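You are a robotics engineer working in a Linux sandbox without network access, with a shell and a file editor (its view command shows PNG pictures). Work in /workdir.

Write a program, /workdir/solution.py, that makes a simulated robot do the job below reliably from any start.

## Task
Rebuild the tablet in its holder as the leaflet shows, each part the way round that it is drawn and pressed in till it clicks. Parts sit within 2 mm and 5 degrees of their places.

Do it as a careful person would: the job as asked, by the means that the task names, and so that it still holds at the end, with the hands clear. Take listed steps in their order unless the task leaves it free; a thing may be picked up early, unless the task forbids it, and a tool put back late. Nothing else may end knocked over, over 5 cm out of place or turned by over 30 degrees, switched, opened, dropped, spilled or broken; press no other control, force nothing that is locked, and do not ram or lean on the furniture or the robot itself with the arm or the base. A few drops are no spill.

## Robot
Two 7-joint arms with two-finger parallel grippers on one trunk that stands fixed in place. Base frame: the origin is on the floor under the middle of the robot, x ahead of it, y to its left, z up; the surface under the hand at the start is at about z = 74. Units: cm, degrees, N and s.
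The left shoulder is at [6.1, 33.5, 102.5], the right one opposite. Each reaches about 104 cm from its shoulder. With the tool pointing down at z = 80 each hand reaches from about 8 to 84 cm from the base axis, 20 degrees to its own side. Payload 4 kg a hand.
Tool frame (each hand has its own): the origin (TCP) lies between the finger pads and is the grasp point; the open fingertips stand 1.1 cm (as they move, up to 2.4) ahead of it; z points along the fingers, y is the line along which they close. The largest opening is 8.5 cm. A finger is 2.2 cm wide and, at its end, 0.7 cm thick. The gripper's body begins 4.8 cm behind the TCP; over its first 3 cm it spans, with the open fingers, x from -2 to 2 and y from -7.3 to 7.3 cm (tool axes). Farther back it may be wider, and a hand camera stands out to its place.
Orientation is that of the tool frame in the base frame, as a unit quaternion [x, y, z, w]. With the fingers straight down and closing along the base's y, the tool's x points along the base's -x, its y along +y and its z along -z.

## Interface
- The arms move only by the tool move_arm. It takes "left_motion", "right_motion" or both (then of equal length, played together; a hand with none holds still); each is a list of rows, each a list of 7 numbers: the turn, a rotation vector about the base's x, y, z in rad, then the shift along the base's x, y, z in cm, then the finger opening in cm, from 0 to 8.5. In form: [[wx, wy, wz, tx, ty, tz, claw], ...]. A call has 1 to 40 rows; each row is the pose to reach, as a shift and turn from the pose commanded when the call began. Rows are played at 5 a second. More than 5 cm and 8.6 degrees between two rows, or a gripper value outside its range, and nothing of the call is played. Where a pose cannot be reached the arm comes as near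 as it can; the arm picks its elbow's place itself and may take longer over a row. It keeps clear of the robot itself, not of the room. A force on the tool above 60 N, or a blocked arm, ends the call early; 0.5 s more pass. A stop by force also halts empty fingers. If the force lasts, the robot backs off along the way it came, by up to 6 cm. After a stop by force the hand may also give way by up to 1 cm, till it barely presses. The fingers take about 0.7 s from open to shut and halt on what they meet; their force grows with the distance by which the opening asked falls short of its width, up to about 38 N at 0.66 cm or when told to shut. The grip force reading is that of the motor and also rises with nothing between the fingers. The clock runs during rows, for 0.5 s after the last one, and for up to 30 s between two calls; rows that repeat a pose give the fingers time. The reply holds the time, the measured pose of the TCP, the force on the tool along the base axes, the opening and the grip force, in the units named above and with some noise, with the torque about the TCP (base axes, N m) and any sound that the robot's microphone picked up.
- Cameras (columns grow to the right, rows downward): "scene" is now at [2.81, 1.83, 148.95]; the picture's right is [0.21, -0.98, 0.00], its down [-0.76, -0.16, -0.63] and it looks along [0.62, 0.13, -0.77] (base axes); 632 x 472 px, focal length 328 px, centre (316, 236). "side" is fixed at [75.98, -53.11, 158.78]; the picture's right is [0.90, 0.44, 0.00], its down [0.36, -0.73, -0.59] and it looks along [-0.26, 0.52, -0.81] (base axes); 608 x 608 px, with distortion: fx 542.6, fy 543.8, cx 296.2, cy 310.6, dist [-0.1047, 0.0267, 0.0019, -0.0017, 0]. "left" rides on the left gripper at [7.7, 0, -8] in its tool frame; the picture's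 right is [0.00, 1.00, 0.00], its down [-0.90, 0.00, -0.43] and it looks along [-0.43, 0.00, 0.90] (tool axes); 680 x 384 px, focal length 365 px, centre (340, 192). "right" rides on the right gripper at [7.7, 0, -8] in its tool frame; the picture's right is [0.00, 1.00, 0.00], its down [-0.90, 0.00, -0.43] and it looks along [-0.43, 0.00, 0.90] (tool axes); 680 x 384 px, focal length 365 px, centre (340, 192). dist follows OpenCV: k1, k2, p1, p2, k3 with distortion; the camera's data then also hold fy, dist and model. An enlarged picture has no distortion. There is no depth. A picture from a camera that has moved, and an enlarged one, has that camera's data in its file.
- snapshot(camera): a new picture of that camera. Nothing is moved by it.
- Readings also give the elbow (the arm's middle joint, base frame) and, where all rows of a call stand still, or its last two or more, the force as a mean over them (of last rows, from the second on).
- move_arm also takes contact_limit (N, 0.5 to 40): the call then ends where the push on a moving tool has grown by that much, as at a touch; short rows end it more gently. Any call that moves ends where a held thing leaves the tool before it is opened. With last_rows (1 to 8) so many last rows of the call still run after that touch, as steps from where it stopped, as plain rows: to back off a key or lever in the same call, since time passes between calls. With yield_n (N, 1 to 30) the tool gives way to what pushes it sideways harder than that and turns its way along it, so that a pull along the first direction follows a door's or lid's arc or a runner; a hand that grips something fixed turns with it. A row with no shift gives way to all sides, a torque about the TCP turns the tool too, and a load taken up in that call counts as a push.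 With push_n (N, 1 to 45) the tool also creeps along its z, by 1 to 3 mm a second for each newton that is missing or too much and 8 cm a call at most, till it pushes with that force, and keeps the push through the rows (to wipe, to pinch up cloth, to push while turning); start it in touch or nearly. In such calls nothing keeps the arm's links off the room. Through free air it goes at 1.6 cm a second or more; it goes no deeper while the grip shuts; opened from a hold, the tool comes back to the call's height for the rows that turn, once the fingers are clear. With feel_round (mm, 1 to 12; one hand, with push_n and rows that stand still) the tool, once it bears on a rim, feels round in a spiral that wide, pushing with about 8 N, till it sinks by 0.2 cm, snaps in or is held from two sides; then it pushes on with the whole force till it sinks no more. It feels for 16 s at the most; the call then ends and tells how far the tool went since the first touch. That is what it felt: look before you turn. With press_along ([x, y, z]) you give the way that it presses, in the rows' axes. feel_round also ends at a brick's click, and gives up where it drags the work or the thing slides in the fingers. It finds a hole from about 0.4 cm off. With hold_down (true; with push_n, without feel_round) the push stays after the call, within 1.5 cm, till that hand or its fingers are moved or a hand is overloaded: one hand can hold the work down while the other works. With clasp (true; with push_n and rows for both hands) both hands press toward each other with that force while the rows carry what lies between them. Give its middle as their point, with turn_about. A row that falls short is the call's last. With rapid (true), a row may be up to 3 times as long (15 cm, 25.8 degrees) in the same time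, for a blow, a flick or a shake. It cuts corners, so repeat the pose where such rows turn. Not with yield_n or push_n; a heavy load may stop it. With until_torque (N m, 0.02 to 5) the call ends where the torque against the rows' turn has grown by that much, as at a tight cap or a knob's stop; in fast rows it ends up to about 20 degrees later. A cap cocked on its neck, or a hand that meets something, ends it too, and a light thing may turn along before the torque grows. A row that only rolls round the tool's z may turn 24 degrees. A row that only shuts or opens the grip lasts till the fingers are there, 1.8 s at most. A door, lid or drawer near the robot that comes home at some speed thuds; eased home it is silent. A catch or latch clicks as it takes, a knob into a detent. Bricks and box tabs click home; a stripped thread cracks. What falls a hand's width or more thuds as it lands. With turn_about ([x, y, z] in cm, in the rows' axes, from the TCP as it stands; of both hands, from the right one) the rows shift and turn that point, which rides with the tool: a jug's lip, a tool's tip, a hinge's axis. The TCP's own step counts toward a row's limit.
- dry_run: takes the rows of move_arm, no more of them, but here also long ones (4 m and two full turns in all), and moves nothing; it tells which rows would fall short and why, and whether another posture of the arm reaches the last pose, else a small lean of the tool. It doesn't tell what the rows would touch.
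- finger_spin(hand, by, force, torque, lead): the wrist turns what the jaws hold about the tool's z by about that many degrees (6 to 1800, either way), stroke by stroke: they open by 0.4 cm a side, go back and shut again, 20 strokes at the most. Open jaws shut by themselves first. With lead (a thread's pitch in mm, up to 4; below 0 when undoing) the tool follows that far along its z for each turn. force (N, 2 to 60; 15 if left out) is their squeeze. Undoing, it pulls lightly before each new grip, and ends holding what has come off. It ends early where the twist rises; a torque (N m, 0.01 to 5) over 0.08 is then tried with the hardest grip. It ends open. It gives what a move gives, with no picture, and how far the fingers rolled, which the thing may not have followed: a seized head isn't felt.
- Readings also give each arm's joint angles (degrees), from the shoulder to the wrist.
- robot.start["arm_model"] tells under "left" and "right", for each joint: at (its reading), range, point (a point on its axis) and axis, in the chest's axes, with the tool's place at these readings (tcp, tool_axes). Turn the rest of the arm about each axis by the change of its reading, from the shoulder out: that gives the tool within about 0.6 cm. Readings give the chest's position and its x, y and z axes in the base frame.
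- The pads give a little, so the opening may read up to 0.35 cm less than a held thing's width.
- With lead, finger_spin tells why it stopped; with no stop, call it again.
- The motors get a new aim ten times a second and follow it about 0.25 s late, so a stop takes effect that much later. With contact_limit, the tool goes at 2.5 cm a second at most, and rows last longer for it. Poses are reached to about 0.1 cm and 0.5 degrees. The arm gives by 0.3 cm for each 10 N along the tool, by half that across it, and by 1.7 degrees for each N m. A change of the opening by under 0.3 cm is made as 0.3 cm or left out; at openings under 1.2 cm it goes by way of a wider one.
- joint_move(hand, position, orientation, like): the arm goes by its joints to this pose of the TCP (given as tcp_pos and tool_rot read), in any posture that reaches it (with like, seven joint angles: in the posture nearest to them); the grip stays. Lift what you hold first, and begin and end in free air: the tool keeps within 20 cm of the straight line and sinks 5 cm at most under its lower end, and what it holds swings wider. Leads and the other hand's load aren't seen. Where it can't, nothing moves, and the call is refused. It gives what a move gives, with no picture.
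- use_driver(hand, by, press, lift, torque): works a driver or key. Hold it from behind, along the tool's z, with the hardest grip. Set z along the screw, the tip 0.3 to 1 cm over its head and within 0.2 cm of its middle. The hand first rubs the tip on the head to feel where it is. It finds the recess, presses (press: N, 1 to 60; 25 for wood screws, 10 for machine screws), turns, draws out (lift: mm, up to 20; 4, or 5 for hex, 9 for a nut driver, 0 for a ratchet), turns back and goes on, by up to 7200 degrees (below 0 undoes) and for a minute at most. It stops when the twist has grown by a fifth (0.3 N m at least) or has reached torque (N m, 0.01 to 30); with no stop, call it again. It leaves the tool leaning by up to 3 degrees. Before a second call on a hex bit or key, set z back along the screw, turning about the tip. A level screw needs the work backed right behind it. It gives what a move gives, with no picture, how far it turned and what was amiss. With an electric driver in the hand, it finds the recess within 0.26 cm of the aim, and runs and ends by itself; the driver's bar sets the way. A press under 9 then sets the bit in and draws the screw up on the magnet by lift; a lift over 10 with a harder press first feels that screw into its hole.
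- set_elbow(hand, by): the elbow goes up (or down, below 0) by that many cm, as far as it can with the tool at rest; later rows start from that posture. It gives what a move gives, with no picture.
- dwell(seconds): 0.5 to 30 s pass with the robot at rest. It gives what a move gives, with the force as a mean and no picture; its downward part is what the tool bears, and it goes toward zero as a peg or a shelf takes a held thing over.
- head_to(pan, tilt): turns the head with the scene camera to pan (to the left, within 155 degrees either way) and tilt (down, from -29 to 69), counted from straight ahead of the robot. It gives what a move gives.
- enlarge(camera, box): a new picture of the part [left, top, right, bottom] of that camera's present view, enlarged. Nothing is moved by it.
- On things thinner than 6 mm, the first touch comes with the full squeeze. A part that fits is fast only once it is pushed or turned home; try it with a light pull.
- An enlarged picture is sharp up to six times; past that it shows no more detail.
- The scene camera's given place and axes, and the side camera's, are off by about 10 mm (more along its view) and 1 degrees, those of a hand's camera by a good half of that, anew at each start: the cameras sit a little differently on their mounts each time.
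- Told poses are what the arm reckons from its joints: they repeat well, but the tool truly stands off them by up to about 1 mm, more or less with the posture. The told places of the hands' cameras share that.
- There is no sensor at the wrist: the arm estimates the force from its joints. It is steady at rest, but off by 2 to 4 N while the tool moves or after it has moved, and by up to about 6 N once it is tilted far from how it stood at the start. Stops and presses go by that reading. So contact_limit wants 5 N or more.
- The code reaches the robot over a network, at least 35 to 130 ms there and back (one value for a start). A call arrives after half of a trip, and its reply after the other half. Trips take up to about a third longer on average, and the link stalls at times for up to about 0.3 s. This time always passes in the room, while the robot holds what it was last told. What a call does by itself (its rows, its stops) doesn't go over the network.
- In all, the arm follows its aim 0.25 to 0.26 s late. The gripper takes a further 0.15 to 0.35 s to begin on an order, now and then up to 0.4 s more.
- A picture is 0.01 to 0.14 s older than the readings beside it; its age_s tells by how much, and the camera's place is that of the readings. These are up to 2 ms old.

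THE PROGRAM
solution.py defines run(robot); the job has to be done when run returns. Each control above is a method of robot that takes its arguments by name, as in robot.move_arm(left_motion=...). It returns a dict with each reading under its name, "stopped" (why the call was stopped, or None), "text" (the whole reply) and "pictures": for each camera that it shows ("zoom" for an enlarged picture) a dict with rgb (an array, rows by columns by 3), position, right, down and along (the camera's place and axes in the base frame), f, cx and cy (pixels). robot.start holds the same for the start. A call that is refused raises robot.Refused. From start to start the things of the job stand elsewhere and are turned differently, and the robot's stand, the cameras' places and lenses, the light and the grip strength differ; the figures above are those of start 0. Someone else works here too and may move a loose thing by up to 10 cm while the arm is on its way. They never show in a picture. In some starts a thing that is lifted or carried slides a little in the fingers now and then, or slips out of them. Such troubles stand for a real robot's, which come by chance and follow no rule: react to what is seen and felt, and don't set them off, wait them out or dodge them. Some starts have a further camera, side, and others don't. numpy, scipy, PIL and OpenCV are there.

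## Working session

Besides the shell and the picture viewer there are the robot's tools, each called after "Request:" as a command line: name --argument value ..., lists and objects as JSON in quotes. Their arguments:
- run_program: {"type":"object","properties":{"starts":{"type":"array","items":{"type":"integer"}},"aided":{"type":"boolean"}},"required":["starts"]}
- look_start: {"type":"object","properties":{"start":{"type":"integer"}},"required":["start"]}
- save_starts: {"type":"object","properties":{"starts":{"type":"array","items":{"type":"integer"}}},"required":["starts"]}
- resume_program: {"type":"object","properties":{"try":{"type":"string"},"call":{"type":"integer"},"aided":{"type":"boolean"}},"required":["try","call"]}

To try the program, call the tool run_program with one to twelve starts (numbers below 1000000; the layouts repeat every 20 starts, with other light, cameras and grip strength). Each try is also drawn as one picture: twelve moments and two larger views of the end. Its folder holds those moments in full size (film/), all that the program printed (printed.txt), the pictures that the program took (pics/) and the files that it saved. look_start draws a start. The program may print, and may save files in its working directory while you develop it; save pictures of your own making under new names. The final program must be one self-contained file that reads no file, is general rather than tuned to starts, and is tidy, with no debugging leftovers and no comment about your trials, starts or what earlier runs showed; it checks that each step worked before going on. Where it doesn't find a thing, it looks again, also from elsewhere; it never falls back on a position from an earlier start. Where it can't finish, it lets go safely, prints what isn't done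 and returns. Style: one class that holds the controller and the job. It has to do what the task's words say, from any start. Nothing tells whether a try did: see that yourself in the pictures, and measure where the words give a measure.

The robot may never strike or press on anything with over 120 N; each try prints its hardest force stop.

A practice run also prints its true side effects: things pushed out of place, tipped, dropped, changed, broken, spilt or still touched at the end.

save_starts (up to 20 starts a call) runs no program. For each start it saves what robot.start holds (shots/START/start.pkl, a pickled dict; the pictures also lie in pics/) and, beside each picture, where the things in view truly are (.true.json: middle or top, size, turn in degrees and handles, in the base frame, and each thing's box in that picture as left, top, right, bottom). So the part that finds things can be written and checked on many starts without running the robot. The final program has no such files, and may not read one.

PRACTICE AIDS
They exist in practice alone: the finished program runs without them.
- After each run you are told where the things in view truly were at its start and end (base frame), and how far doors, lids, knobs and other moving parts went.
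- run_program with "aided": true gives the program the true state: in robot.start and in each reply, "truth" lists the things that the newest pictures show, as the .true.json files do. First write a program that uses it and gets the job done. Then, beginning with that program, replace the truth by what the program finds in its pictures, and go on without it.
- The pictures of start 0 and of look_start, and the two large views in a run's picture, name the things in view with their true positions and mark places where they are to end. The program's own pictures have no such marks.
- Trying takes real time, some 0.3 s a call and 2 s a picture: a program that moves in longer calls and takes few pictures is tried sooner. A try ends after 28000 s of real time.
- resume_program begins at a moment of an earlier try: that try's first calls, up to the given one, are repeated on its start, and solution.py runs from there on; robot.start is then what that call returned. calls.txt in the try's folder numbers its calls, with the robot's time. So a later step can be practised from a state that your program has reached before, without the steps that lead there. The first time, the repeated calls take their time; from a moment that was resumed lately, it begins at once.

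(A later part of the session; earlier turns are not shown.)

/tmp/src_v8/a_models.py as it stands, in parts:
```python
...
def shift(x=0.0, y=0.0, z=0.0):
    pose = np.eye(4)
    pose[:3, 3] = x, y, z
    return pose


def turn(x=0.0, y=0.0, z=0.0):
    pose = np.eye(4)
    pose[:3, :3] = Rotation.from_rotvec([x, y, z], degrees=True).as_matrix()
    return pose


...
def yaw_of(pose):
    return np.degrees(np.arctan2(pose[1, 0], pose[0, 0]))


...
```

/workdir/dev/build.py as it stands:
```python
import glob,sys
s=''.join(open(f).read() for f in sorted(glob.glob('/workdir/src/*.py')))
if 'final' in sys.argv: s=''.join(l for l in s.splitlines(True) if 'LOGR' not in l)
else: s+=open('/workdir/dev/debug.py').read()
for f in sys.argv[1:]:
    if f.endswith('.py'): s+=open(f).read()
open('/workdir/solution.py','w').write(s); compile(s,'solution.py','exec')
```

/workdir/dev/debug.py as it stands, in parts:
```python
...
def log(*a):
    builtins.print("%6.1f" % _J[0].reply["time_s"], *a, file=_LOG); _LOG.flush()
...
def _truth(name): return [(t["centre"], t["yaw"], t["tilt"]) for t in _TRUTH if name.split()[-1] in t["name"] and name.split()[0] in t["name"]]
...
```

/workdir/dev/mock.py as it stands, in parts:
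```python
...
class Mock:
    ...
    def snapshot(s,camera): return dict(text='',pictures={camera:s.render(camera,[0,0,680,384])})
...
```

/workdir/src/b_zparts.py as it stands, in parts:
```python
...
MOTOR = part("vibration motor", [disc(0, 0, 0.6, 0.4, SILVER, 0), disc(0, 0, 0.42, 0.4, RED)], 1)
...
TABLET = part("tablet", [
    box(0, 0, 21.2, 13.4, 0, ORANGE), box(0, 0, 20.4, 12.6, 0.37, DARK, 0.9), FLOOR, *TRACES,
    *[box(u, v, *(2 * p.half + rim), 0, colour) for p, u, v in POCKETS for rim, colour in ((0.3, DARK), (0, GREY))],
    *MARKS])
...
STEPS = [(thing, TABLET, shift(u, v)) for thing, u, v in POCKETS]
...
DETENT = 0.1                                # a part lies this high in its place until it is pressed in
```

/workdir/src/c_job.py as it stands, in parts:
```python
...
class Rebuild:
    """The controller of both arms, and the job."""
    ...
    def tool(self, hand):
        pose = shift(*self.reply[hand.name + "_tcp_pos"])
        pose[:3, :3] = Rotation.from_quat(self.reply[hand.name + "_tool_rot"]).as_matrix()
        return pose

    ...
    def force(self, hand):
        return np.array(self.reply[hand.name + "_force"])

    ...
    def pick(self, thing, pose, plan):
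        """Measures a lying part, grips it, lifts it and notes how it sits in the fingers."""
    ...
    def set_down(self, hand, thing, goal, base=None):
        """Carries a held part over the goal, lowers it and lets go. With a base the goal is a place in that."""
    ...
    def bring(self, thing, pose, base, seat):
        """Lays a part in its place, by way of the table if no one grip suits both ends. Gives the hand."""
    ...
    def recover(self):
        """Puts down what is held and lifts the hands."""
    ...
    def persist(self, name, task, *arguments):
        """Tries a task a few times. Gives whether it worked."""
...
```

Request:
run_program --starts '[103,81,107,79]' --aided true

```text
start 103: the program ran to its end; ended at 181 s after 116 calls; force stops 0; side effects: none; picture: runs/055_start103/film.png
truly, at the start (base frame, cm): main board middle [68.0, 34.3, 75.7], turned -115.0 degrees; large camera middle [71.6, -17.3, 75.8], turned -115.0 degrees; small camera middle [62.2, -25.5, 75.8], turned -115.0 degrees; card reader middle [65.3, -32.8, 75.7], turned -19.0 degrees; vibration motor middle [59.1, -18.3, 75.7], turned -110.0 degrees; headphone socket middle [66.4, -15.2, 75.8], turned -109.0 degrees; charging board middle [57.0, -23.4, 75.7], turned -110.0 degrees; antenna module middle [69.5, -22.5, 75.7], turned -23.0 degrees; loudspeaker middle [61.2, -13.1, 75.8], turned -111.0 degrees; loudspeaker middle [54.9, -28.6, 75.8], turned -109.0 degrees; tablet battery middle [62.3, 42.3, 75.7], turned -114.0 degrees; tablet battery middle [58.2, 33.6, 75.7], turned -114.0 degrees; wide shield middle [67.4, -27.6, 75.7], turned -21.0 degrees; small shield middle [60.1, -30.7, 75.7], turned -115.0 degrees; back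 cover middle [86.9, -15.6, 77.0], turned -90.0 degrees; camera window middle [64.3, -20.4, 75.7], turned -115.0 degrees
truly, at the end (base frame, cm): main board middle [68.0, 34.3, 75.7], turned -115.0 degrees; large camera middle [71.6, -17.3, 75.8], turned -115.0 degrees; small camera middle [62.2, -25.5, 75.8], turned -115.0 degrees; card reader middle [65.3, -32.8, 75.7], turned -19.0 degrees; vibration motor middle [64.5, 15.0, 76.2], turned -90.0 degrees; headphone socket middle [66.4, -15.2, 75.8], turned -109.0 degrees; charging board middle [57.0, -23.4, 75.7], turned -110.0 degrees; antenna module middle [69.5, -22.5, 75.7], turned -23.0 degrees; loudspeaker middle [61.2, -13.1, 75.8], turned -111.0 degrees; loudspeaker middle [54.9, -28.6, 75.8], turned -109.0 degrees; tablet battery middle [62.3, 42.3, 75.7], turned -114.0 degrees; tablet battery middle [58.2, 33.6, 75.7], turned -114.0 degrees; wide shield middle [67.4, -27.6, 75.7], turned -21.0 degrees; small shield middle [60.1, -30.7, 75.7], turned -115.0 degrees; back cover middle [86.9, -15.6, 77.0], turned -90.0 degrees; camera window middle [64.3, -20.4, 75.7], turned -115.0 degrees
0 lines; [] []

start 81: the program ran to its end; ended at 173 s after 119 calls; force stops 0; side effects: none; picture: runs/055_start81/film.png
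truly, at the start (base frame, cm): main board middle [66.3, 23.0, 75.7], turned -91.0 degrees; large camera middle [59.7, -21.0, 75.8], turned -83.0 degrees; small camera middle [56.1, -33.0, 75.8], turned -83.0 degrees; card reader middle [62.6, -37.5, 75.7], turned 13.0 degrees; vibration motor middle [49.6, -28.5, 75.7], turned -78.0 degrees; headphone socket middle [54.1, -22.0, 75.8], turned -77.0 degrees; charging board middle [50.6, -34.0, 75.7], turned -78.0 degrees; antenna module middle [60.7, -26.5, 75.7], turned 10.0 degrees; loudspeaker middle [48.6, -23.0, 75.8], turned -79.0 degrees; loudspeaker middle [51.6, -39.5, 75.8], turned -77.0 degrees; tablet battery middle [57.8, 28.0, 75.7], turned -90.0 degrees; tablet battery middle [57.6, 18.4, 75.7], turned -90.0 degrees; wide shield middle [61.6, -32.0, 75.7], turned 11.0 degrees; small shield middle [57.1, -38.5, 75.7], turned -83.0 degrees; back cover middle [78.3, -28.9, 77.0], turned -114.0 degrees; camera window middle [55.1, -27.5, 75.7], turned -82.0 degrees
truly, at the end (base frame, cm): main board middle [66.3, 23.0, 75.7], turned -91.0 degrees; large camera middle [59.7, -21.0, 75.8], turned -83.0 degrees; small camera middle [56.1, -33.0, 75.8], turned -83.0 degrees; card reader middle [62.6, -37.5, 75.7], turned 13.0 degrees; vibration motor middle [64.5, 5.0, 76.2], turned -92.0 degrees; headphone socket middle [54.1, -22.0, 75.8], turned -77.0 degrees; charging board middle [50.6, -34.0, 75.7], turned -78.0 degrees; antenna module middle [60.7, -26.5, 75.7], turned 10.0 degrees; loudspeaker middle [48.6, -23.0, 75.8], turned -79.0 degrees; loudspeaker middle [51.6, -39.5, 75.8], turned -77.0 degrees; tablet battery middle [57.8, 28.0, 75.7], turned -90.0 degrees; tablet battery middle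 [57.6, 18.4, 75.7], turned -90.0 degrees; wide shield middle [61.6, -32.0, 75.7], turned 11.0 degrees; small shield middle [57.1, -38.5, 75.7], turned -83.0 degrees; back cover middle [78.3, -28.9, 77.0], turned -114.0 degrees; camera window middle [55.1, -27.5, 75.7], turned -82.0 degrees
0 lines; [] []

start 107: the program ran to its end; ended at 165 s after 118 calls; force stops 0; side effects: none; picture: runs/055_start107/film.png
truly, at the start (base frame, cm): main board middle [72.1, 28.0, 75.7], turned -94.0 degrees; large camera middle [57.4, -18.7, 75.8], turned -61.0 degrees; small camera middle [58.4, -31.2, 75.8], turned -62.0 degrees; card reader middle [66.1, -33.0, 75.7], turned 35.0 degrees; vibration motor middle [50.7, -29.3, 75.7], turned -57.0 degrees; headphone socket middle [52.6, -21.6, 75.8], turned -56.0 degrees; charging board middle [53.7, -34.1, 75.7], turned -57.0 degrees; antenna module middle [60.3, -23.5, 75.7], turned 31.0 degrees; loudspeaker middle [47.8, -24.5, 75.8], turned -58.0 degrees; loudspeaker middle [56.6, -38.9, 75.8], turned -55.0 degrees; tablet battery middle [63.9, 33.4, 75.7], turned -92.0 degrees; tablet battery middle [63.3, 23.8, 75.7], turned -92.0 degrees; wide shield middle [63.2, -28.3, 75.7], turned 32.0 degrees; small shield middle [61.4, -36.0, 75.7], turned -61.0 degrees; back cover middle [85.7, -23.4, 77.0], turned -73.0 degrees; camera window middle [55.5, -26.4, 75.7], turned -61.0 degrees
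truly, at the end (base frame, cm): main board middle [72.1, 28.0, 75.7], turned -94.0 degrees; large camera middle [57.4, -18.7, 75.8], turned -61.0 degrees; small camera middle [58.4, -31.2, 75.8], turned -62.0 degrees; card reader middle [66.1, -33.0, 75.7], turned 35.0 degrees; vibration motor middle [59.5, 10.0, 76.2], turned -91.0 degrees; headphone socket middle [52.6, -21.6, 75.8], turned -56.0 degrees; charging board middle [53.7, -34.1, 75.7], turned -57.0 degrees; antenna module middle [60.3, -23.5, 75.7], turned 31.0 degrees; loudspeaker middle [47.8, -24.5, 75.8], turned -58.0 degrees; loudspeaker middle [56.6, -38.9, 75.8], turned -55.0 degrees; tablet battery middle [63.9, 33.4, 75.7], turned -92.0 degrees; tablet battery middle [63.3, 23.8, 75.7], turned -92.0 degrees; wide shield middle [63.2, -28.3, 75.7], turned 32.0 degrees; small shield middle [61.4, -36.0, 75.7], turned -61.0 degrees; back cover middle [85.7, -23.4, 77.0], turned -73.0 degrees; camera window middle [55.5, -26.4, 75.7], turned -61.0 degrees
0 lines; [] []

start 79: the program ran to its end; ended at 161 s after 114 calls; force stops 0; side effects: none; picture: runs/055_start79/film.png
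truly, at the start (base frame, cm): main board middle [65.3, 39.6, 75.7], turned -63.0 degrees; large camera middle [60.6, -13.7, 75.8], turned -90.0 degrees; small camera middle [55.7, -25.2, 75.8], turned -90.0 degrees; card reader middle [61.6, -30.5, 75.7], turned 6.0 degrees; vibration motor middle [49.8, -19.9, 75.7], turned -85.0 degrees; headphone socket middle [55.0, -14.0, 75.8], turned -84.0 degrees; charging board middle [50.1, -25.5, 75.7], turned -85.0 degrees; antenna module middle [60.9, -19.3, 75.7], turned 3.0 degrees; loudspeaker middle [49.5, -14.3, 75.8], turned -86.0 degrees; loudspeaker middle [50.4, -31.1, 75.8], turned -84.0 degrees; tablet battery middle [55.4, 40.0, 75.7], turned -62.0 degrees; tablet battery middle [59.7, 31.5, 75.7], turned -62.0 degrees; wide shield middle [61.3, -24.9, 75.7], turned 4.0 degrees; small shield middle [56.0, -30.8, 75.7], turned -90.0 degrees; back cover middle [84.3, -13.9, 77.0], turned -73.0 degrees; camera window middle [55.4, -19.6, 75.7], turned -89.0 degrees
truly, at the end (base frame, cm): main board middle [65.3, 39.6, 75.7], turned -63.0 degrees; large camera middle [60.6, -13.7, 75.8], turned -90.0 degrees; small camera middle [55.7, -25.2, 75.8], turned -90.0 degrees; card reader middle [61.6, -30.5, 75.7], turned 6.0 degrees; vibration motor middle [59.5, 15.0, 76.2], turned -101.0 degrees; headphone socket middle [55.0, -14.0, 75.8], turned -84.0 degrees; charging board middle [50.1, -25.5, 75.7], turned -85.0 degrees; antenna module middle [60.9, -19.3, 75.7], turned 3.0 degrees; loudspeaker middle [49.5, -14.3, 75.8], turned -86.0 degrees; loudspeaker middle [50.4, -31.1, 75.8], turned -84.0 degrees; tablet battery middle [55.4, 40.0, 75.7], turned -62.0 degrees; tablet battery middle [59.7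, 31.5, 75.7], turned -62.0 degrees; wide shield middle [61.3, -24.9, 75.7], turned 4.0 degrees; small shield middle [56.0, -30.8, 75.7], turned -90.0 degrees; back cover middle [84.3, -13.9, 77.0], turned -73.0 degrees; camera window middle [55.4, -19.6, 75.7], turned -89.0 degrees
0 lines; [] []
```

```bash
cd /workdir && cp backups/solution_v11.py solution.py; for s in 79 103; do echo == $s; sed -n '/STEP/,$p' runs/055_start$s/log.txt | grep -v " err " | cut -c1-190; done
```

```text
== 79
 101.9 STEP 0 vibration motor call 56
 117.8 MOT ['view_from_above'] r [([49.8, -19.9, 75.7], -85.0, 0)] tool [  56.     -2.65  108.87   -0.11    0.11    0.   -179.89] w 8.53
 117.8 PLAN vibration motor ('left', 'cost 3.1', 'w', np.float64(1.2), 'post', array([ 0.  , -0.  ,  0.  , 89.99]))
 129.6 MOT ['approach'] l [([49.8, -19.9, 75.7], -85.0, 0)] tool [ 49.74 -19.94  82.28  -0.07  -0.25  -0.    95.68] w 2.05
 131.0 MOT ['measure'] l [([49.8, -19.9, 75.7], -85.0, 0)] tool [ 49.14 -13.96  82.27  -0.07  -0.25  -0.    95.59] w 2.05
 132.5 MOT ['measure'] l [([49.8, -19.9, 75.7], -85.0, 0)] tool [ 49.72 -19.94  82.26   0.08   0.08   0.    95.59] w 2.05
 132.5   measured [ 49.81 -19.97  75.51   0.     0.   -84.43] z-floor -0.45 match 0.99
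 133.6 MOT ['pick'] l [([49.8, -19.9, 75.7], -85.0, 0)] tool [ 49.79 -19.99  79.89   0.08   0.08   0.    95.59] w 2.05
 135.6 MOT ['grasp'] l [([49.8, -19.9, 75.7], -85.0, 0)] tool [ 49.78 -19.96  77.83   0.08   0.08   0.    95.59] w 2.05
 137.4 MOT ['grasp'] l [([49.7, -19.9, 75.7], -85.0, 1)] tool [ 49.79 -19.95  77.83   0.08   0.08   0.    95.59] w 1.19
 138.7 MOT ['grasp'] l [([49.8, -20.0, 76.6], -85.0, 1)] tool [ 49.84 -19.99  78.75  -0.     0.    -0.    95.59] w 1.19
 138.7   slid [-0.01 -0.03  0.   -0.    0.    0.  ] match 0.91 w 1.19
 140.0 MOT ['pick'] l [([49.8, -19.9, 77.9], -85.0, 1)] tool [ 49.83 -19.99  79.94  -0.01   0.16   0.    95.59] w 1.19
 140.0   held [ 0.02 -0.01  0.02  0.08 -0.07  0.  ] match 0.91 w 1.19
 143.8 MOT ['set_down'] l [([59.4, 15.0, 77.8], -91.0, 1)] tool [59.5  14.97 79.89  0.32  0.16  0.   89.92] w 1.19
 143.8   slid [ 0. -0.  0. -0. -0.  0.] match 0.96 w 1.19
 143.8   refresh l tablet [-0.02  0.06  0.08  0.09] holder [-0.02  0.06  0.09] match 0.99
 145.3 MOT ['set_down'] l [([59.5, 15.0, 77.0], -91.0, 1)] tool [59.59 14.96 79.14  0.32  0.    0.   90.  ] w 1.19
 146.9 MOT ['set_down'] l [([59.5, 14.9, 76.5], -91.0, 1)] tool [59.5  14.91 78.63  0.41  0.08  0.   89.84] w 1.19
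 148.9 MOT ['release'] l [([59.5, 15.0, 76.3], -101.0, 0)] tool [59.51 14.92 78.64 -0.08 -0.08 -0.   90.  ] w 1.48
 150.3 MOT ['lift'] l [([59.5, 15.0, 76.3], -101.0, 0)] tool [59.52 14.93 83.18 -0.24 -0.08 -0.   89.92] w 1.48
 151.8 MOT ['hover'] l [([59.5, 15.0, 76.3], -101.0, 0)] tool [59.51 14.96 83.26  0.16  0.    0.   90.  ] w 0.0
 151.8   refresh l tablet [0.01 0.   0.02 0.07] holder [-0.    0.06  0.17] match 1.00
 151.8   CHECK [-0.07  0.    0.   -0.07] match 0.98 
 153.1 MOT ['press'] l [([59.5, 15.0, 76.3], -101.0, 0)] tool [59.53 14.97 83.35  0.16  0.    0.   90.  ] w 0.0
 154.7 MOT ['press'] l [([59.5, 15.0, 76.3], -101.0, 0)] tool [59.52 14.97 79.22  0.16  0.    0.   90.  ] w 0.0
 156.1 MOT ['press'] l [([59.6, 15.0, 76.3], -101.0, 0)] tool [59.5  14.9  78.88  0.08 -0.24  0.   89.92] w 0.0
 157.3    text: ['heard: snap']
 157.3 MOT ['press'] l [([59.5, 15.0, 76.2], -101.0, 0)] tool [59.48 14.9  78.79  0.16 -0.32  0.   89.92] w 0.0
 158.3 MOT ['press'] l [([59.5, 15.0, 76.2], -101.0, 0)] tool [59.56 14.93 78.82  0.16  0.    0.   90.  ] w 0.0
 159.8 MOT ['lift'] l [([59.5, 15.0, 76.2], -101.0, 0)] tool [59.51 14.98 83.36  0.16  0.    0.   90.  ] w 0.0
 159.8   PRESS clicks 1 of 1
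 160.8 MOT ['hover'] l [([59.5, 15.0, 76.2], -101.0, 0)] tool [59.51 14.96 83.26  0.16  0.    0.   90.  ] w 0.0
 160.8   refresh l tablet [-0.01  0.01 -0.   -0.06] holder [-0.01  0.07  0.11] match 1.00
 160.8   CHECK [-0.02  0.01  0.    0.06] match 0.97 
 160.8 real 131.60825490951538 cpu 40.67862225 views 41
 160.8 rss MB 228
== 103
 116.2 STEP 0 vibration motor call 56
 132.5 MOT ['view_from_above'] r [([59.1, -18.3, 75.7], -110.0, 0)] tool [  59.2    -2.67  109.3     1.95   -3.33    0.   -180.  ] w 8.52
 132.5 PLAN vibration motor ('left', 'cost 8.4', 'w', np.float64(1.2), 'post', array([  0.01,  -6.  ,   0.  , 180.05]))
 144.5 MOT ['approach'] l [([59.1, -18.3, 75.7], -110.0, 0)] tool [ 58.84 -18.17  82.44  -1.84  -5.85  -0.   160.17] w 2.04
 146.0 MOT ['measure'] l [([59.1, -18.3, 75.7], -110.0, 0)] tool [ 53.17 -16.07  82.48  -1.84  -5.85  -0.   160.17] w 2.04
 147.6 MOT ['measure'] l [([59.1, -18.3, 75.7], -110.0, 0)] tool [ 58.79 -18.13  82.45  -1.82  -5.73  -0.   160.17] w 2.04
 147.6   measured [  58.96  -18.32   75.5     0.     -0.   -109.85] z-floor -0.45 match 0.71
 148.9 MOT ['pick'] l [([59.1, -18.3, 75.7], -110.0, 0)] tool [ 58.73 -18.19  79.93  -2.04  -5.69  -0.   160.17] w 2.04
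 151.1 MOT ['grasp'] l [([59.1, -18.3, 75.7], -110.0, 0)] tool [ 58.71 -18.23  77.9   -2.03  -5.58  -0.   160.06] w 2.04
 153.0 MOT ['grasp'] l [([59.1, -18.3, 75.7], -110.0, 1)] tool [ 58.72 -18.24  77.93  -2.05  -5.69  -0.   160.06] w 1.2
 154.5 MOT ['grasp'] l [([59.1, -18.3, 76.6], -110.0, 1)] tool [ 58.72 -18.26  78.82  -2.05  -5.69  -0.   160.06] w 1.2
 154.5   slid [0.06 0.02 0.   0.   0.   0.  ] match 0.96 w 1.2
 156.2 MOT ['pick'] l [([59.1, -18.4, 77.8], -110.0, 1)] tool [ 58.73 -18.25  80.03  -2.05  -5.69  -0.   160.06] w 1.2
 156.2   held [ 0.05  0.02 -0.   -0.02  0.05  0.  ] match 0.96 w 1.2
 159.9 MOT ['set_down'] l [([64.6, 15.1, 78.0], -90.0, 1)] tool [ 64.23  15.08  80.18  -0.22  -6.07  -0.   180.11] w 1.2
 159.9   slid [ 0.  0.  0.  0.  0. -0.] match 0.98 w 1.2
 159.9   refresh l tablet [ 0.02 -0.02 -0.08  0.37] holder [ 0.02 -0.02  0.37] match 0.98
 161.6 MOT ['set_down'] l [([64.6, 15.1, 77.0], -90.0, 1)] tool [ 64.16  15.09  79.24  -0.2   -5.96  -0.   180.57] w 1.2
 163.4 MOT ['set_down'] l [([64.5, 15.0, 76.6], -90.0, 1)] tool [ 64.15  15.05  78.78  -0.2   -5.96  -0.   180.57] w 1.2
 165.4 MOT ['release'] l [([64.5, 15.0, 76.3], -90.0, 0)] tool [ 64.14  15.05  78.77  -0.2   -5.96  -0.   180.57] w 1.48
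 167.2 MOT ['lift'] l [([64.5, 15.0, 76.3], -90.0, 0)] tool [ 64.16  15.08  83.33  -0.2   -6.07  -0.   180.57] w 1.48
 168.4 MOT ['hover'] l [([64.5, 15.0, 76.3], -90.0, 0)] tool [ 64.39  14.99  83.12   0.11   0.     0.   180.57] w 0.0
 168.4   refresh l tablet [ 0.02 -0.03 -0.06  0.05] holder [ 0.04 -0.05  0.42] match 0.98
 168.4   CHECK [ 0.02 -0.02  0.   -0.05] match 1.00 
 169.9 MOT ['press'] l [([64.5, 15.0, 76.3], -90.0, 0)] tool [ 64.41  15.01  83.17   0.12  -0.11   0.   180.57] w 0.0
 171.6 MOT ['press'] l [([64.5, 15.0, 76.3], -90.0, 0)] tool [ 64.32  14.99  79.1    0.23   0.     0.   180.57] w 0.0
 173.2 MOT ['press'] l [([64.6, 15.0, 76.3], -90.0, 0)] tool [ 64.4   14.96  78.86   0.12  -0.34   0.   180.57] w 0.0
 174.5 MOT ['press'] l [([64.6, 15.0, 76.3], -90.0, 1)] tool [ 64.42  14.96  78.83   0.12  -0.34   0.   180.57] w 0.0
 175.8    text: ['heard: snap']
 175.8 MOT ['press'] l [([64.5, 15.0, 76.2], -90.0, 0)] tool [ 64.37  14.98  78.74   0.12  -0.46   0.   180.57] w 0.0
 177.2 MOT ['press'] l [([64.5, 15.0, 76.2], -90.0, 0)] tool [ 64.39  14.97  78.77   0.12  -0.11   0.   180.57] w 0.0
 178.9 MOT ['lift'] l [([64.5, 15.0, 76.2], -90.0, 0)] tool [ 64.36  14.94  83.32   0.12  -0.11   0.   180.57] w 0.0
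 178.9   PRESS clicks 1 of 1
 180.0 MOT ['hover'] l [([64.5, 15.0, 76.2], -90.0, 0)] tool [ 64.35  14.95  83.15   0.23   0.     0.   180.57] w 0.0
 180.0   refresh l tablet [-0.02  0.03  0.02  0.05] holder [ 0.02 -0.02  0.47] match 0.98
 180.0   CHECK [ 0.   -0.02  0.   -0.05] match 0.97 
 180.0 real 139.71427369117737 cpu 40.698776446 views 41
 180.0 rss MB 226
```

```bash
cd /workdir && grep -n "def part" -A22 src/b_zparts.py src/a_models.py | cut -c1-150 | head -40; sed -n '/STEP/,$p' runs/055_start79/log.txt | grep -A1 -E "err " | grep -E "set_down|release" | grep " err "| cut -c1-150; ls runs/055_start79/pics | tr '\n' ' ' | tail -c 900
```

```text
src/b_zparts.py:5:def part(name, shapes, span=360, across="uv", low=-0.05, clear=0.3, presses=((0, 0),), spread=0.0,
src/b_zparts.py-6-         foot=0.0, likeness=0.72):
src/b_zparts.py-7-    """A kind of part, and how it is handled.
src/b_zparts.py-8-
src/b_zparts.py-9-    span: the turn after which it looks the same; across: the axes along which the jaws may close;
src/b_zparts.py-10-    low: the fingertips' height over its foot when they hold it; clear: their height over its base when
src/b_zparts.py-11-    they let go; presses: where to press it in; spread: the opening for drawing it along by its top;
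src/b_zparts.py-12-    likeness: the least match of its edges that counts as finding it.
src/b_zparts.py-13-    """
src/b_zparts.py-14-    return Record(name=name, shapes=shapes, edges=edges_of(shapes), span=span, across=across, low=low,
src/b_zparts.py-15-                  clear=clear, presses=presses, spread=spread, foot=foot, likeness=likeness,
src/b_zparts.py-16-                  half=shapes[0].half, height=max(shape.top for shape in shapes))
src/b_zparts.py-17-
src/b_zparts.py-18-
src/b_zparts.py-19-def covers(thing, pose, place, margin):
src/b_zparts.py-20-    """Whether a place is within a margin of a thing's footprint."""
src/b_zparts.py-21-    return outside(thing.shapes[0], carry_points(inverse(pose), place)[:2]) < margin
src/b_zparts.py-22-
src/b_zparts.py-23-
src/b_zparts.py-24-def lies_of(thing):
src/b_zparts.py-25-    """The ways in which a part can lie, each as a kind of its own: face up, face down, and on an edge."""
src/b_zparts.py-26-    body, (width, depth), height = thing.shapes[0], 2 * thing.half, thing.height
src/b_zparts.py-27-    back = box(0, 0, width, depth, height, body.colour, body.corner, height - body.top)
ht.png 076_right.json 076_right.png 080_left.json 080_left.png 082_left.json 082_left.png 083_zoom.json 083_zoom.png 086_left.json 086_left.png 087_zoom.json 087_zoom.png 089_left.json 089_left.png 091_left.json 091_left.png 093_left.json 093_left.png 094_left.json 094_left.png 096_left.json 096_left.png 097_left.json 097_left.png 098_zoom.json 098_zoom.png 101_left.json 101_left.png 103_left.json 103_left.png 104_zoom.json 104_zoom.png 105_zoom.json 105_zoom.png 107_left.json 107_left.png 109_left.json 109_left.png 112_left.json 112_left.png 114_left.json 114_left.png 116_left.json 116_left.png 117_zoom.json 117_zoom.png 118_zoom.json 118_zoom.png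 120_left.json 120_left.png 122_left.json 122_left.png 124_left.json 124_left.png 127_left.json 127_left.png 129_left.json 129_left.png 131_left.json 131_left.png 133_left.json 133_left.png 134_zoom.json 134_zoom.png 135_zoom.json 135_zoom.png 
```

```bash
cd /workdir && python3 - <<'E'
import cv2,numpy as np
d='runs/055_start79/pics/'
ims=[cv2.imread(d+n) for n in ('087_zoom.png','104_zoom.png','105_zoom.png','118_zoom.png','135_zoom.png','109_left.png')]
cv2.imwrite('dev/a.png',np.vstack([np.hstack(ims[i:i+2]) for i in (0,2,4)]))
E
sed -n '/STEP/,$p' runs/055_start79/log.txt | grep " err " | sed -n 10,16p | cut -c1-150
```

```text
 140.0       ['_pl2'] l err [ 0.02 -0.02  0.03] F [ 1.6 -0.2  1.1] w 1.19 25.6 q [ 42  69 -29  39  28  77  24]
 143.8       ['_pl2'] l err [ 0.01  0.01 -0.  ] F [1.8 0.9 0.4] w 1.19 25.4 q [  1  54 -34  78  33  58  48]
 145.3       ['_pl2'] l err [ 0.05 -0.02 -0.01] F [2.6 1.  0.9] w 1.19 25.7 q [  1  55 -34  78  33  57  48]
 146.9       ['_pl2'] l err [-0.04 -0.07 -0.02] F [1.8 1.1 1.2] w 1.19 25.1 q [  1  55 -34  78  34  57  48]
 148.9       ['_pl2'] l err [-0.03 -0.06 -0.01] F [1.6 1.1 1.4] w 1.48 0.1 q [  1  55 -34  79  34  56  48]
 150.3       ['_pl2'] l err [-0.02 -0.05  0.03] F [1.6 0.5 0. ] w 1.48 0.0 q [  0  52 -36  77  31  61  50]
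 151.8       ['_pl2'] l err [-0.02 -0.    0.06] F [0.8 0.6 0.9] w 0.0 45.4 q [  0  52 -36  77  31  62  50]
```

View /workdir/dev/a.png

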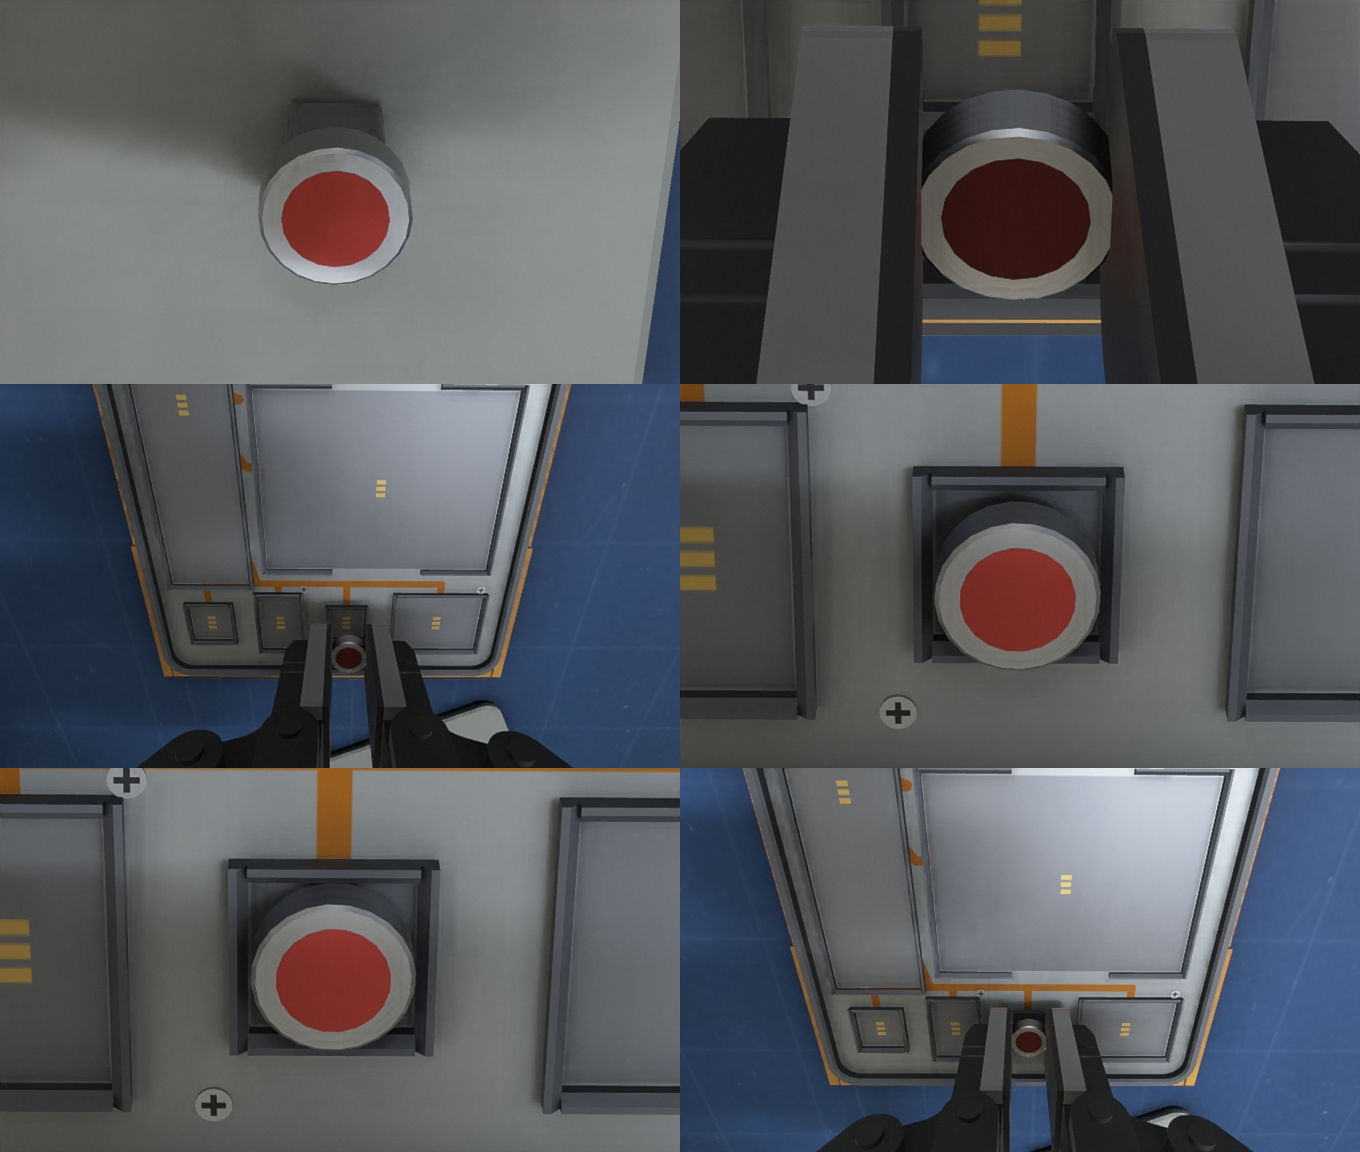

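```bash
cd /workdir && cat > dev/p_motor.py <<'E'

_rel = Rebuild.release
_LAST = [None]
def _mt(self, hand):
    self.robot.snapshot(camera=hand.name)
    t = _truth("vibration motor")
    return t[0] if t else None
def _rel2(self, hand, opening=0.3):
    a = _mt(self, hand); err = self.tool(hand)[:3, 3] - hand.aim[:3, 3]; F = self.force(hand)
    _rel(self, hand, opening)
    _LAST[0] = (a, _mt(self, hand), err.round(2).tolist(), F.round(1).tolist())
Rebuild.release = _rel2
VARIANTS = [(-0.05, 0.3), (0.02, 0.24), (0.07, 0.21)]
def main(robot):
    j = Rebuild(robot); j.persist("tablet", j.prepare)
    home = j.loose[MOTOR.name][0].copy(); pose = home.copy(); seat = STEPS[5][2]
    for trial in range(15):
        MOTOR.low, MOTOR.clear = VARIANTS[trial % 3]
        try:
            hand = j.bring(MOTOR, pose, TABLET, seat)
            a, b, err, F = _LAST[0]
            log("TRIAL", trial % 3, a and b and round(b[1] - a[1]), a, b, err, F)
            inside = j.poses["tablet"] @ shift(z=DETENT) @ seat
            MOTOR.low, MOTOR.clear = VARIANTS[0]
            plan = j.plan(MOTOR, inside, home, 24, "uv")
            j.pick(MOTOR, inside, plan)
            j.set_down(plan.hand, MOTOR, home)
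            log("BACK", _LAST[0])
            c = _LAST[0][1]
            pose = shift(c[0][0], c[0][1], c[0][2] - 0.2) @ turn(z=yaw_of(home))
            if abs(pose[2, 3] - home[2, 3]) < 0.3: pose[2, 3] = home[2, 3]
        except Setback as e:
            log("FAIL", trial, e); j.recover(); break
E
python3 dev/build.py dev/p_motor.py
```

```text
(no output)
```

Request:
run_program --starts '[79,81,103,107]' --aided true

```text
start 79: the program ran to its end; ended at 191 s after 133 calls; force stops 0; side effects: none; picture: runs/056_start79/film.png
truly, at the start (base frame, cm): main board middle [65.3, 39.6, 75.7], turned -63.0 degrees; large camera middle [60.6, -13.7, 75.8], turned -90.0 degrees; small camera middle [55.7, -25.2, 75.8], turned -90.0 degrees; card reader middle [61.6, -30.5, 75.7], turned 6.0 degrees; vibration motor middle [49.8, -19.9, 75.7], turned -85.0 degrees; headphone socket middle [55.0, -14.0, 75.8], turned -84.0 degrees; charging board middle [50.1, -25.5, 75.7], turned -85.0 degrees; antenna module middle [60.9, -19.3, 75.7], turned 3.0 degrees; loudspeaker middle [49.5, -14.3, 75.8], turned -86.0 degrees; loudspeaker middle [50.4, -31.1, 75.8], turned -84.0 degrees; tablet battery middle [55.4, 40.0, 75.7], turned -62.0 degrees; tablet battery middle [59.7, 31.5, 75.7], turned -62.0 degrees; wide shield middle [61.3, -24.9, 75.7], turned 4.0 degrees; small shield middle [56.0, -30.8, 75.7], turned -90.0 degrees; back cover middle [84.3, -13.9, 77.0], turned -73.0 degrees; camera window middle [55.4, -19.6, 75.7], turned -89.0 degrees
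truly, at the end (base frame, cm): main board middle [65.3, 39.6, 75.7], turned -63.0 degrees; large camera middle [60.6, -13.7, 75.8], turned -90.0 degrees; small camera middle [55.7, -25.2, 75.8], turned -90.0 degrees; card reader middle [61.6, -30.5, 75.7], turned 6.0 degrees; vibration motor middle [59.5, 14.9, 76.3], turned -92.0 degrees; headphone socket middle [55.0, -14.0, 75.8], turned -84.0 degrees; charging board middle [50.1, -25.5, 75.7], turned -85.0 degrees; antenna module middle [60.9, -19.3, 75.7], turned 3.0 degrees; loudspeaker middle [49.5, -14.3, 75.8], turned -86.0 degrees; loudspeaker middle [50.4, -31.1, 75.8], turned -84.0 degrees; tablet battery middle [55.4, 40.0, 75.7], turned -62.0 degrees; tablet battery middle [59.7, 31.5, 75.7], turned -62.0 degrees; wide shield middle [61.3, -24.9, 75.7], turned 4.0 degrees; small shield middle [56.0, -30.8, 75.7], turned -90.0 degrees; back cover middle [84.3, -13.9, 77.0], turned -73.0 degrees; camera window middle [55.4, -19.6, 75.7], turned -89.0 degrees
0 lines; [] []

start 81: the program ran to its end; ended at 302 s after 224 calls; force stops 0; side effects: none; picture: runs/056_start81/film.png
truly, at the start (base frame, cm): main board middle [66.3, 23.0, 75.7], turned -91.0 degrees; large camera middle [59.7, -21.0, 75.8], turned -83.0 degrees; small camera middle [56.1, -33.0, 75.8], turned -83.0 degrees; card reader middle [62.6, -37.5, 75.7], turned 13.0 degrees; vibration motor middle [49.6, -28.5, 75.7], turned -78.0 degrees; headphone socket middle [54.1, -22.0, 75.8], turned -77.0 degrees; charging board middle [50.6, -34.0, 75.7], turned -78.0 degrees; antenna module middle [60.7, -26.5, 75.7], turned 10.0 degrees; loudspeaker middle [48.6, -23.0, 75.8], turned -79.0 degrees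; loudspeaker middle [51.6, -39.5, 75.8], turned -77.0 degrees; tablet battery middle [57.8, 28.0, 75.7], turned -90.0 degrees; tablet battery middle [57.6, 18.4, 75.7], turned -90.0 degrees; wide shield middle [61.6, -32.0, 75.7], turned 11.0 degrees; small shield middle [57.1, -38.5, 75.7], turned -83.0 degrees; back cover middle [78.3, -28.9, 77.0], turned -114.0 degrees; camera window middle [55.1, -27.5, 75.7], turned -82.0 degrees
truly, at the end (base frame, cm): main board middle [66.3, 23.0, 75.7], turned -91.0 degrees; large camera middle [59.7, -21.0, 75.8], turned -83.0 degrees; small camera middle [56.1, -33.0, 75.8], turned -83.0 degrees; card reader middle [62.6, -37.5, 75.7], turned 13.0 degrees; vibration motor middle [64.4, 5.0, 76.3], turned -91.0 degrees; headphone socket middle [54.1, -22.0, 75.8], turned -77.0 degrees; charging board middle [50.6, -34.0, 75.7], turned -78.0 degrees; antenna module middle [60.7, -26.5, 75.7], turned 10.0 degrees; loudspeaker middle [48.6, -23.0, 75.8], turned -79.0 degrees; loudspeaker middle [51.6, -39.5, 75.8], turned -77.0 degrees; tablet battery middle [57.8, 28.0, 75.7], turned -90.0 degrees; tablet battery middle [57.6, 18.4, 75.7], turned -90.0 degrees; wide shield middle [61.6, -32.0, 75.7], turned 11.0 degrees; small shield middle [57.1, -38.5, 75.7], turned -83.0 degrees; back cover middle [78.3, -28.9, 77.0], turned -114.0 degrees; camera window middle [55.1, -27.5, 75.7], turned -82.0 degrees
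0 lines; [] []

start 103: the program ran to its end; ended at 257 s after 182 calls; force stops 0; side effects: none; picture: runs/056_start103/film.png
truly, at the start (base frame, cm): main board middle [68.0, 34.3, 75.7], turned -115.0 degrees; large camera middle [71.6, -17.3, 75.8], turned -115.0 degrees; small camera middle [62.2, -25.5, 75.8], turned -115.0 degrees; card reader middle [65.3, -32.8, 75.7], turned -19.0 degrees; vibration motor middle [59.1, -18.3, 75.7], turned -110.0 degrees; headphone socket middle [66.4, -15.2, 75.8], turned -109.0 degrees; charging board middle [57.0, -23.4, 75.7], turned -110.0 degrees; antenna module middle [69.5, -22.5, 75.7], turned -23.0 degrees; loudspeaker middle [61.2, -13.1, 75.8], turned -111.0 degrees; loudspeaker middle [54.9, -28.6, 75.8], turned -109.0 degrees; tablet battery middle [62.3, 42.3, 75.7], turned -114.0 degrees; tablet battery middle [58.2, 33.6, 75.7], turned -114.0 degrees; wide shield middle [67.4, -27.6, 75.7], turned -21.0 degrees; small shield middle [60.1, -30.7, 75.7], turned -115.0 degrees; back cover middle [86.9, -15.6, 77.0], turned -90.0 degrees; camera window middle [64.3, -20.4, 75.7], turned -115.0 degrees
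truly, at the end (base frame, cm): main board middle [68.0, 34.3, 75.7], turned -115.0 degrees; large camera middle [71.6, -17.3, 75.8], turned -115.0 degrees; small camera middle [62.2, -25.5, 75.8], turned -115.0 degrees; card reader middle [65.3, -32.8, 75.7], turned -19.0 degrees; vibration motor middle [64.5, 15.5, 76.5], turned -102.0 degrees; headphone socket middle [66.4, -15.2, 75.8], turned -109.0 degrees; charging board middle [57.0, -23.4, 75.7], turned -110.0 degrees; antenna module middle [69.5, -22.5, 75.7], turned -23.0 degrees; loudspeaker middle [61.2, -13.1, 75.8], turned -111.0 degrees; loudspeaker middle [54.9, -28.6, 75.8], turned -109.0 degrees; tablet battery middle [62.3, 42.3, 75.7], turned -114.0 degrees; tablet battery middle [58.2, 33.6, 75.7], turned -114.0 degrees; wide shield middle [67.4, -27.6, 75.7], turned -21.0 degrees; small shield middle [60.1, -30.7, 75.7], turned -115.0 degrees; back cover middle [86.9, -15.6, 77.0], turned -90.0 degrees; camera window middle [64.3, -20.4, 75.7], turned -115.0 degrees
0 lines; [] []

start 107: the program ran to its end; ended at 413 s after 351 calls; force stops 0; side effects: none; picture: runs/056_start107/film.png
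truly, at the start (base frame, cm): main board middle [72.1, 28.0, 75.7], turned -94.0 degrees; large camera middle [57.4, -18.7, 75.8], turned -61.0 degrees; small camera middle [58.4, -31.2, 75.8], turned -62.0 degrees; card reader middle [66.1, -33.0, 75.7], turned 35.0 degrees; vibration motor middle [50.7, -29.3, 75.7], turned -57.0 degrees; headphone socket middle [52.6, -21.6, 75.8], turned -56.0 degrees; charging board middle [53.7, -34.1, 75.7], turned -57.0 degrees; antenna module middle [60.3, -23.5, 75.7], turned 31.0 degrees; loudspeaker middle [47.8, -24.5, 75.8], turned -58.0 degrees; loudspeaker middle [56.6, -38.9, 75.8], turned -55.0 degrees; tablet battery middle [63.9, 33.4, 75.7], turned -92.0 degrees; tablet battery middle [63.3, 23.8, 75.7], turned -92.0 degrees; wide shield middle [63.2, -28.3, 75.7], turned 32.0 degrees; small shield middle [61.4, -36.0, 75.7], turned -61.0 degrees; back cover middle [85.7, -23.4, 77.0], turned -73.0 degrees; camera window middle [55.5, -26.4, 75.7], turned -61.0 degrees
truly, at the end (base frame, cm): main board middle [72.1, 28.0, 75.7], turned -94.0 degrees; large camera middle [57.4, -18.7, 75.8], turned -61.0 degrees; small camera middle [58.4, -31.2, 75.8], turned -62.0 degrees; card reader middle [66.1, -33.0, 75.7], turned 35.0 degrees; vibration motor middle [59.6, 10.0, 76.3], turned -137.0 degrees; headphone socket middle [52.6, -21.6, 75.8], turned -56.0 degrees; charging board middle [53.7, -34.1, 75.7], turned -57.0 degrees; antenna module middle [60.3, -23.5, 75.7], turned 31.0 degrees; loudspeaker middle [47.8, -24.5, 75.8], turned -58.0 degrees; loudspeaker middle [56.6, -38.9, 75.8], turned -55.0 degrees; tablet battery middle [63.9, 33.4, 75.7], turned -92.0 degrees; tablet battery middle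 [63.3, 23.8, 75.7], turned -92.0 degrees; wide shield middle [63.2, -28.3, 75.7], turned 32.0 degrees; small shield middle [61.4, -36.0, 75.7], turned -61.0 degrees; back cover middle [85.7, -23.4, 77.0], turned -73.0 degrees; camera window middle [55.5, -26.4, 75.7], turned -61.0 degrees
0 lines; [] []
```

```bash
cd /workdir && cp backups/solution_v11.py solution.py; for s in 79 81 103 107; do echo == $s; grep -E "TRIAL|FAIL|CRASH" runs/056_start$s/log.txt | cut -c1-150; done
```

```text
== 79
 129.9 TRIAL 0 -1 ([59.4, 15.0, 76.5], -91.0, 1) ([59.5, 15.0, 76.3], -92.0, 0) [-0.06, -0.03, 0.01] [2.2, 0.0, 1.6]
 177.1 TRIAL 1 0 ([59.4, 15.0, 76.3], -92.0, 0) ([59.4, 15.0, 76.3], -92.0, 0) [-0.0, -0.02, 0.0] [2.8, 1.0, 1.1]
 187.6 FAIL 1 the grip missed it
== 81
 151.4 TRIAL 0 0 ([64.5, 5.0, 76.6], -91.0, 1) ([64.5, 5.0, 76.3], -91.0, 0) [-0.03, -0.02, 0.02] [0.0, 0.3, -0.1]
 197.1 TRIAL 1 0 ([64.5, 5.0, 76.3], -91.0, 1) ([64.5, 5.0, 76.3], -91.0, 0) [-0.03, 0.02, 0.01] [0.6, -0.4, 1.1]
 243.2 TRIAL 2 0 ([64.5, 5.0, 76.4], -91.0, 2) ([64.5, 5.0, 76.3], -91.0, 0) [-0.02, -0.03, -0.02] [-1.0, 1.2, 1.8]
 288.5 TRIAL 0 0 ([64.4, 5.0, 76.5], -91.0, 0) ([64.4, 5.0, 76.3], -91.0, 0) [-0.03, -0.01, 0.04] [0.5, 1.6, 0.8]
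 297.6 FAIL 3 the grip missed it
== 103
 147.5 TRIAL 0 -8 ([64.5, 15.0, 76.6], -91.0, 0) ([64.5, 15.1, 76.3], -99.0, 0) [0.01, -0.06, -0.0] [2.3, 0.6, 2.3]
 199.2 TRIAL 1 0 ([64.5, 15.8, 76.5], -101.0, 0) ([64.5, 15.8, 76.5], -101.0, 1) [0.02, 0.01, 0.11] [1.0, 0.7, 3.4]
 244.6 TRIAL 2 1 ([64.5, 15.7, 76.5], -103.0, 0) ([64.5, 15.7, 76.5], -102.0, 1) [0.02, 0.01, 0.14] [1.6, 0.9, 3.1]
 253.5 FAIL 2 the grip missed it
== 107
 146.5 TRIAL 0 0 ([59.5, 10.0, 76.5], -91.0, 2) ([59.5, 10.0, 76.3], -91.0, 0) [-0.03, -0.06, -0.04] [-1.0, -0.4, 2.0]
 189.3 TRIAL 1 0 ([59.5, 10.0, 76.5], -92.0, 1) ([59.5, 10.1, 76.3], -92.0, 0) [-0.04, 0.02, -0.01] [-0.6, -0.3, 2.0]
 232.0 TRIAL 2 0 ([59.6, 10.0, 76.4], -93.0, 1) ([59.6, 10.0, 76.3], -93.0, 0) [0.03, 0.0, -0.01] [-2.3, -0.6, 1.6]
 274.6 TRIAL 0 -13 ([59.6, 10.0, 76.6], -94.0, 2) ([59.5, 10.0, 76.3], -107.0, 0) [0.08, -0.02, 0.01] [-0.7, 0.0, 1.3]
 316.9 TRIAL 1 2 ([59.5, 10.0, 76.5], -106.0, 0) ([59.5, 10.0, 76.3], -104.0, 0) [0.04, -0.01, 0.03] [-1.7, -1.1, 0.2]
 360.1 TRIAL 2 0 ([59.6, 10.0, 76.3], -104.0, 1) ([59.5, 10.0, 76.3], -104.0, 0) [0.09, 0.01, -0.01] [-1.1, -0.9, 1.2]
 401.3 TRIAL 0 -34 ([59.6, 10.1, 76.6], -103.0, 1) ([59.6, 10.0, 76.3], -137.0, 0) [0.06, 0.01, -0.05] [-1.6, 0.3, 0.4]
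 410.0 FAIL 6 the grip missed it
```

```bash
cd /workdir && sed -n '/TRIAL 0/,/TRIAL 1/p' runs/056_start103/log.txt | grep -v " err " | cut -c1-190
```

```text
 147.5 TRIAL 0 -8 ([64.5, 15.0, 76.6], -91.0, 0) ([64.5, 15.1, 76.3], -99.0, 0) [0.01, -0.06, -0.0] [2.3, 0.6, 2.3]
 147.5 PLAN vibration motor ('left', 'cost 6.3', 'w', np.float64(1.2), 'post', array([ -2.  ,  -5.66,  -0.  , 160.51]))
 151.4   measured [ 64.43  15.03  76.12   0.     0.   -89.63] z-floor 0.16 match 0.97
 164.0   slid [ 0.06 -0.12  0.   -0.    0.   -0.  ] match 1.00 w 1.16
 165.2   held [ 0.06 -0.16 -0.28 -0.06  0.09  0.  ] match 1.00 w 1.16
 168.8   slid [-0.  0.  0. -0.  0.  0.] match 1.00 w 1.16
 175.9 BACK (([59.4, -18.3, 76.1], -120.0, 1), ([59.4, -18.3, 75.7], -121.0, 0), [0.05, -0.03, 0.04], [1.3, -0.1, -0.1])
 175.9 PLAN vibration motor ('left', 'cost 6.4', 'w', np.float64(1.2), 'post', array([  0.04,  -6.  ,   0.  , 180.37]))
 181.1   measured [  59.33  -18.28   75.51    0.     -0.   -109.49] z-floor -0.45 match 0.99
 187.6   slid [0.09 0.   0.   0.   0.   0.  ] match 0.98 w 1.16
 189.0   held [ 0.06 -0.01 -0.02  0.02  0.1  -0.  ] match 0.98 w 1.16
 192.7   slid [-0.  0.  0.  0.  0.  0.] match 0.98 w 1.16
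 192.7   refresh l tablet [-0.75 -0.04  0.01 -0.1 ] holder [-0.69 -0.06 -0.01] match 0.91
 199.2 TRIAL 1 0 ([64.5, 15.8, 76.5], -101.0, 0) ([64.5, 15.8, 76.5], -101.0, 1) [0.02, 0.01, 0.11] [1.0, 0.7, 3.4]
```

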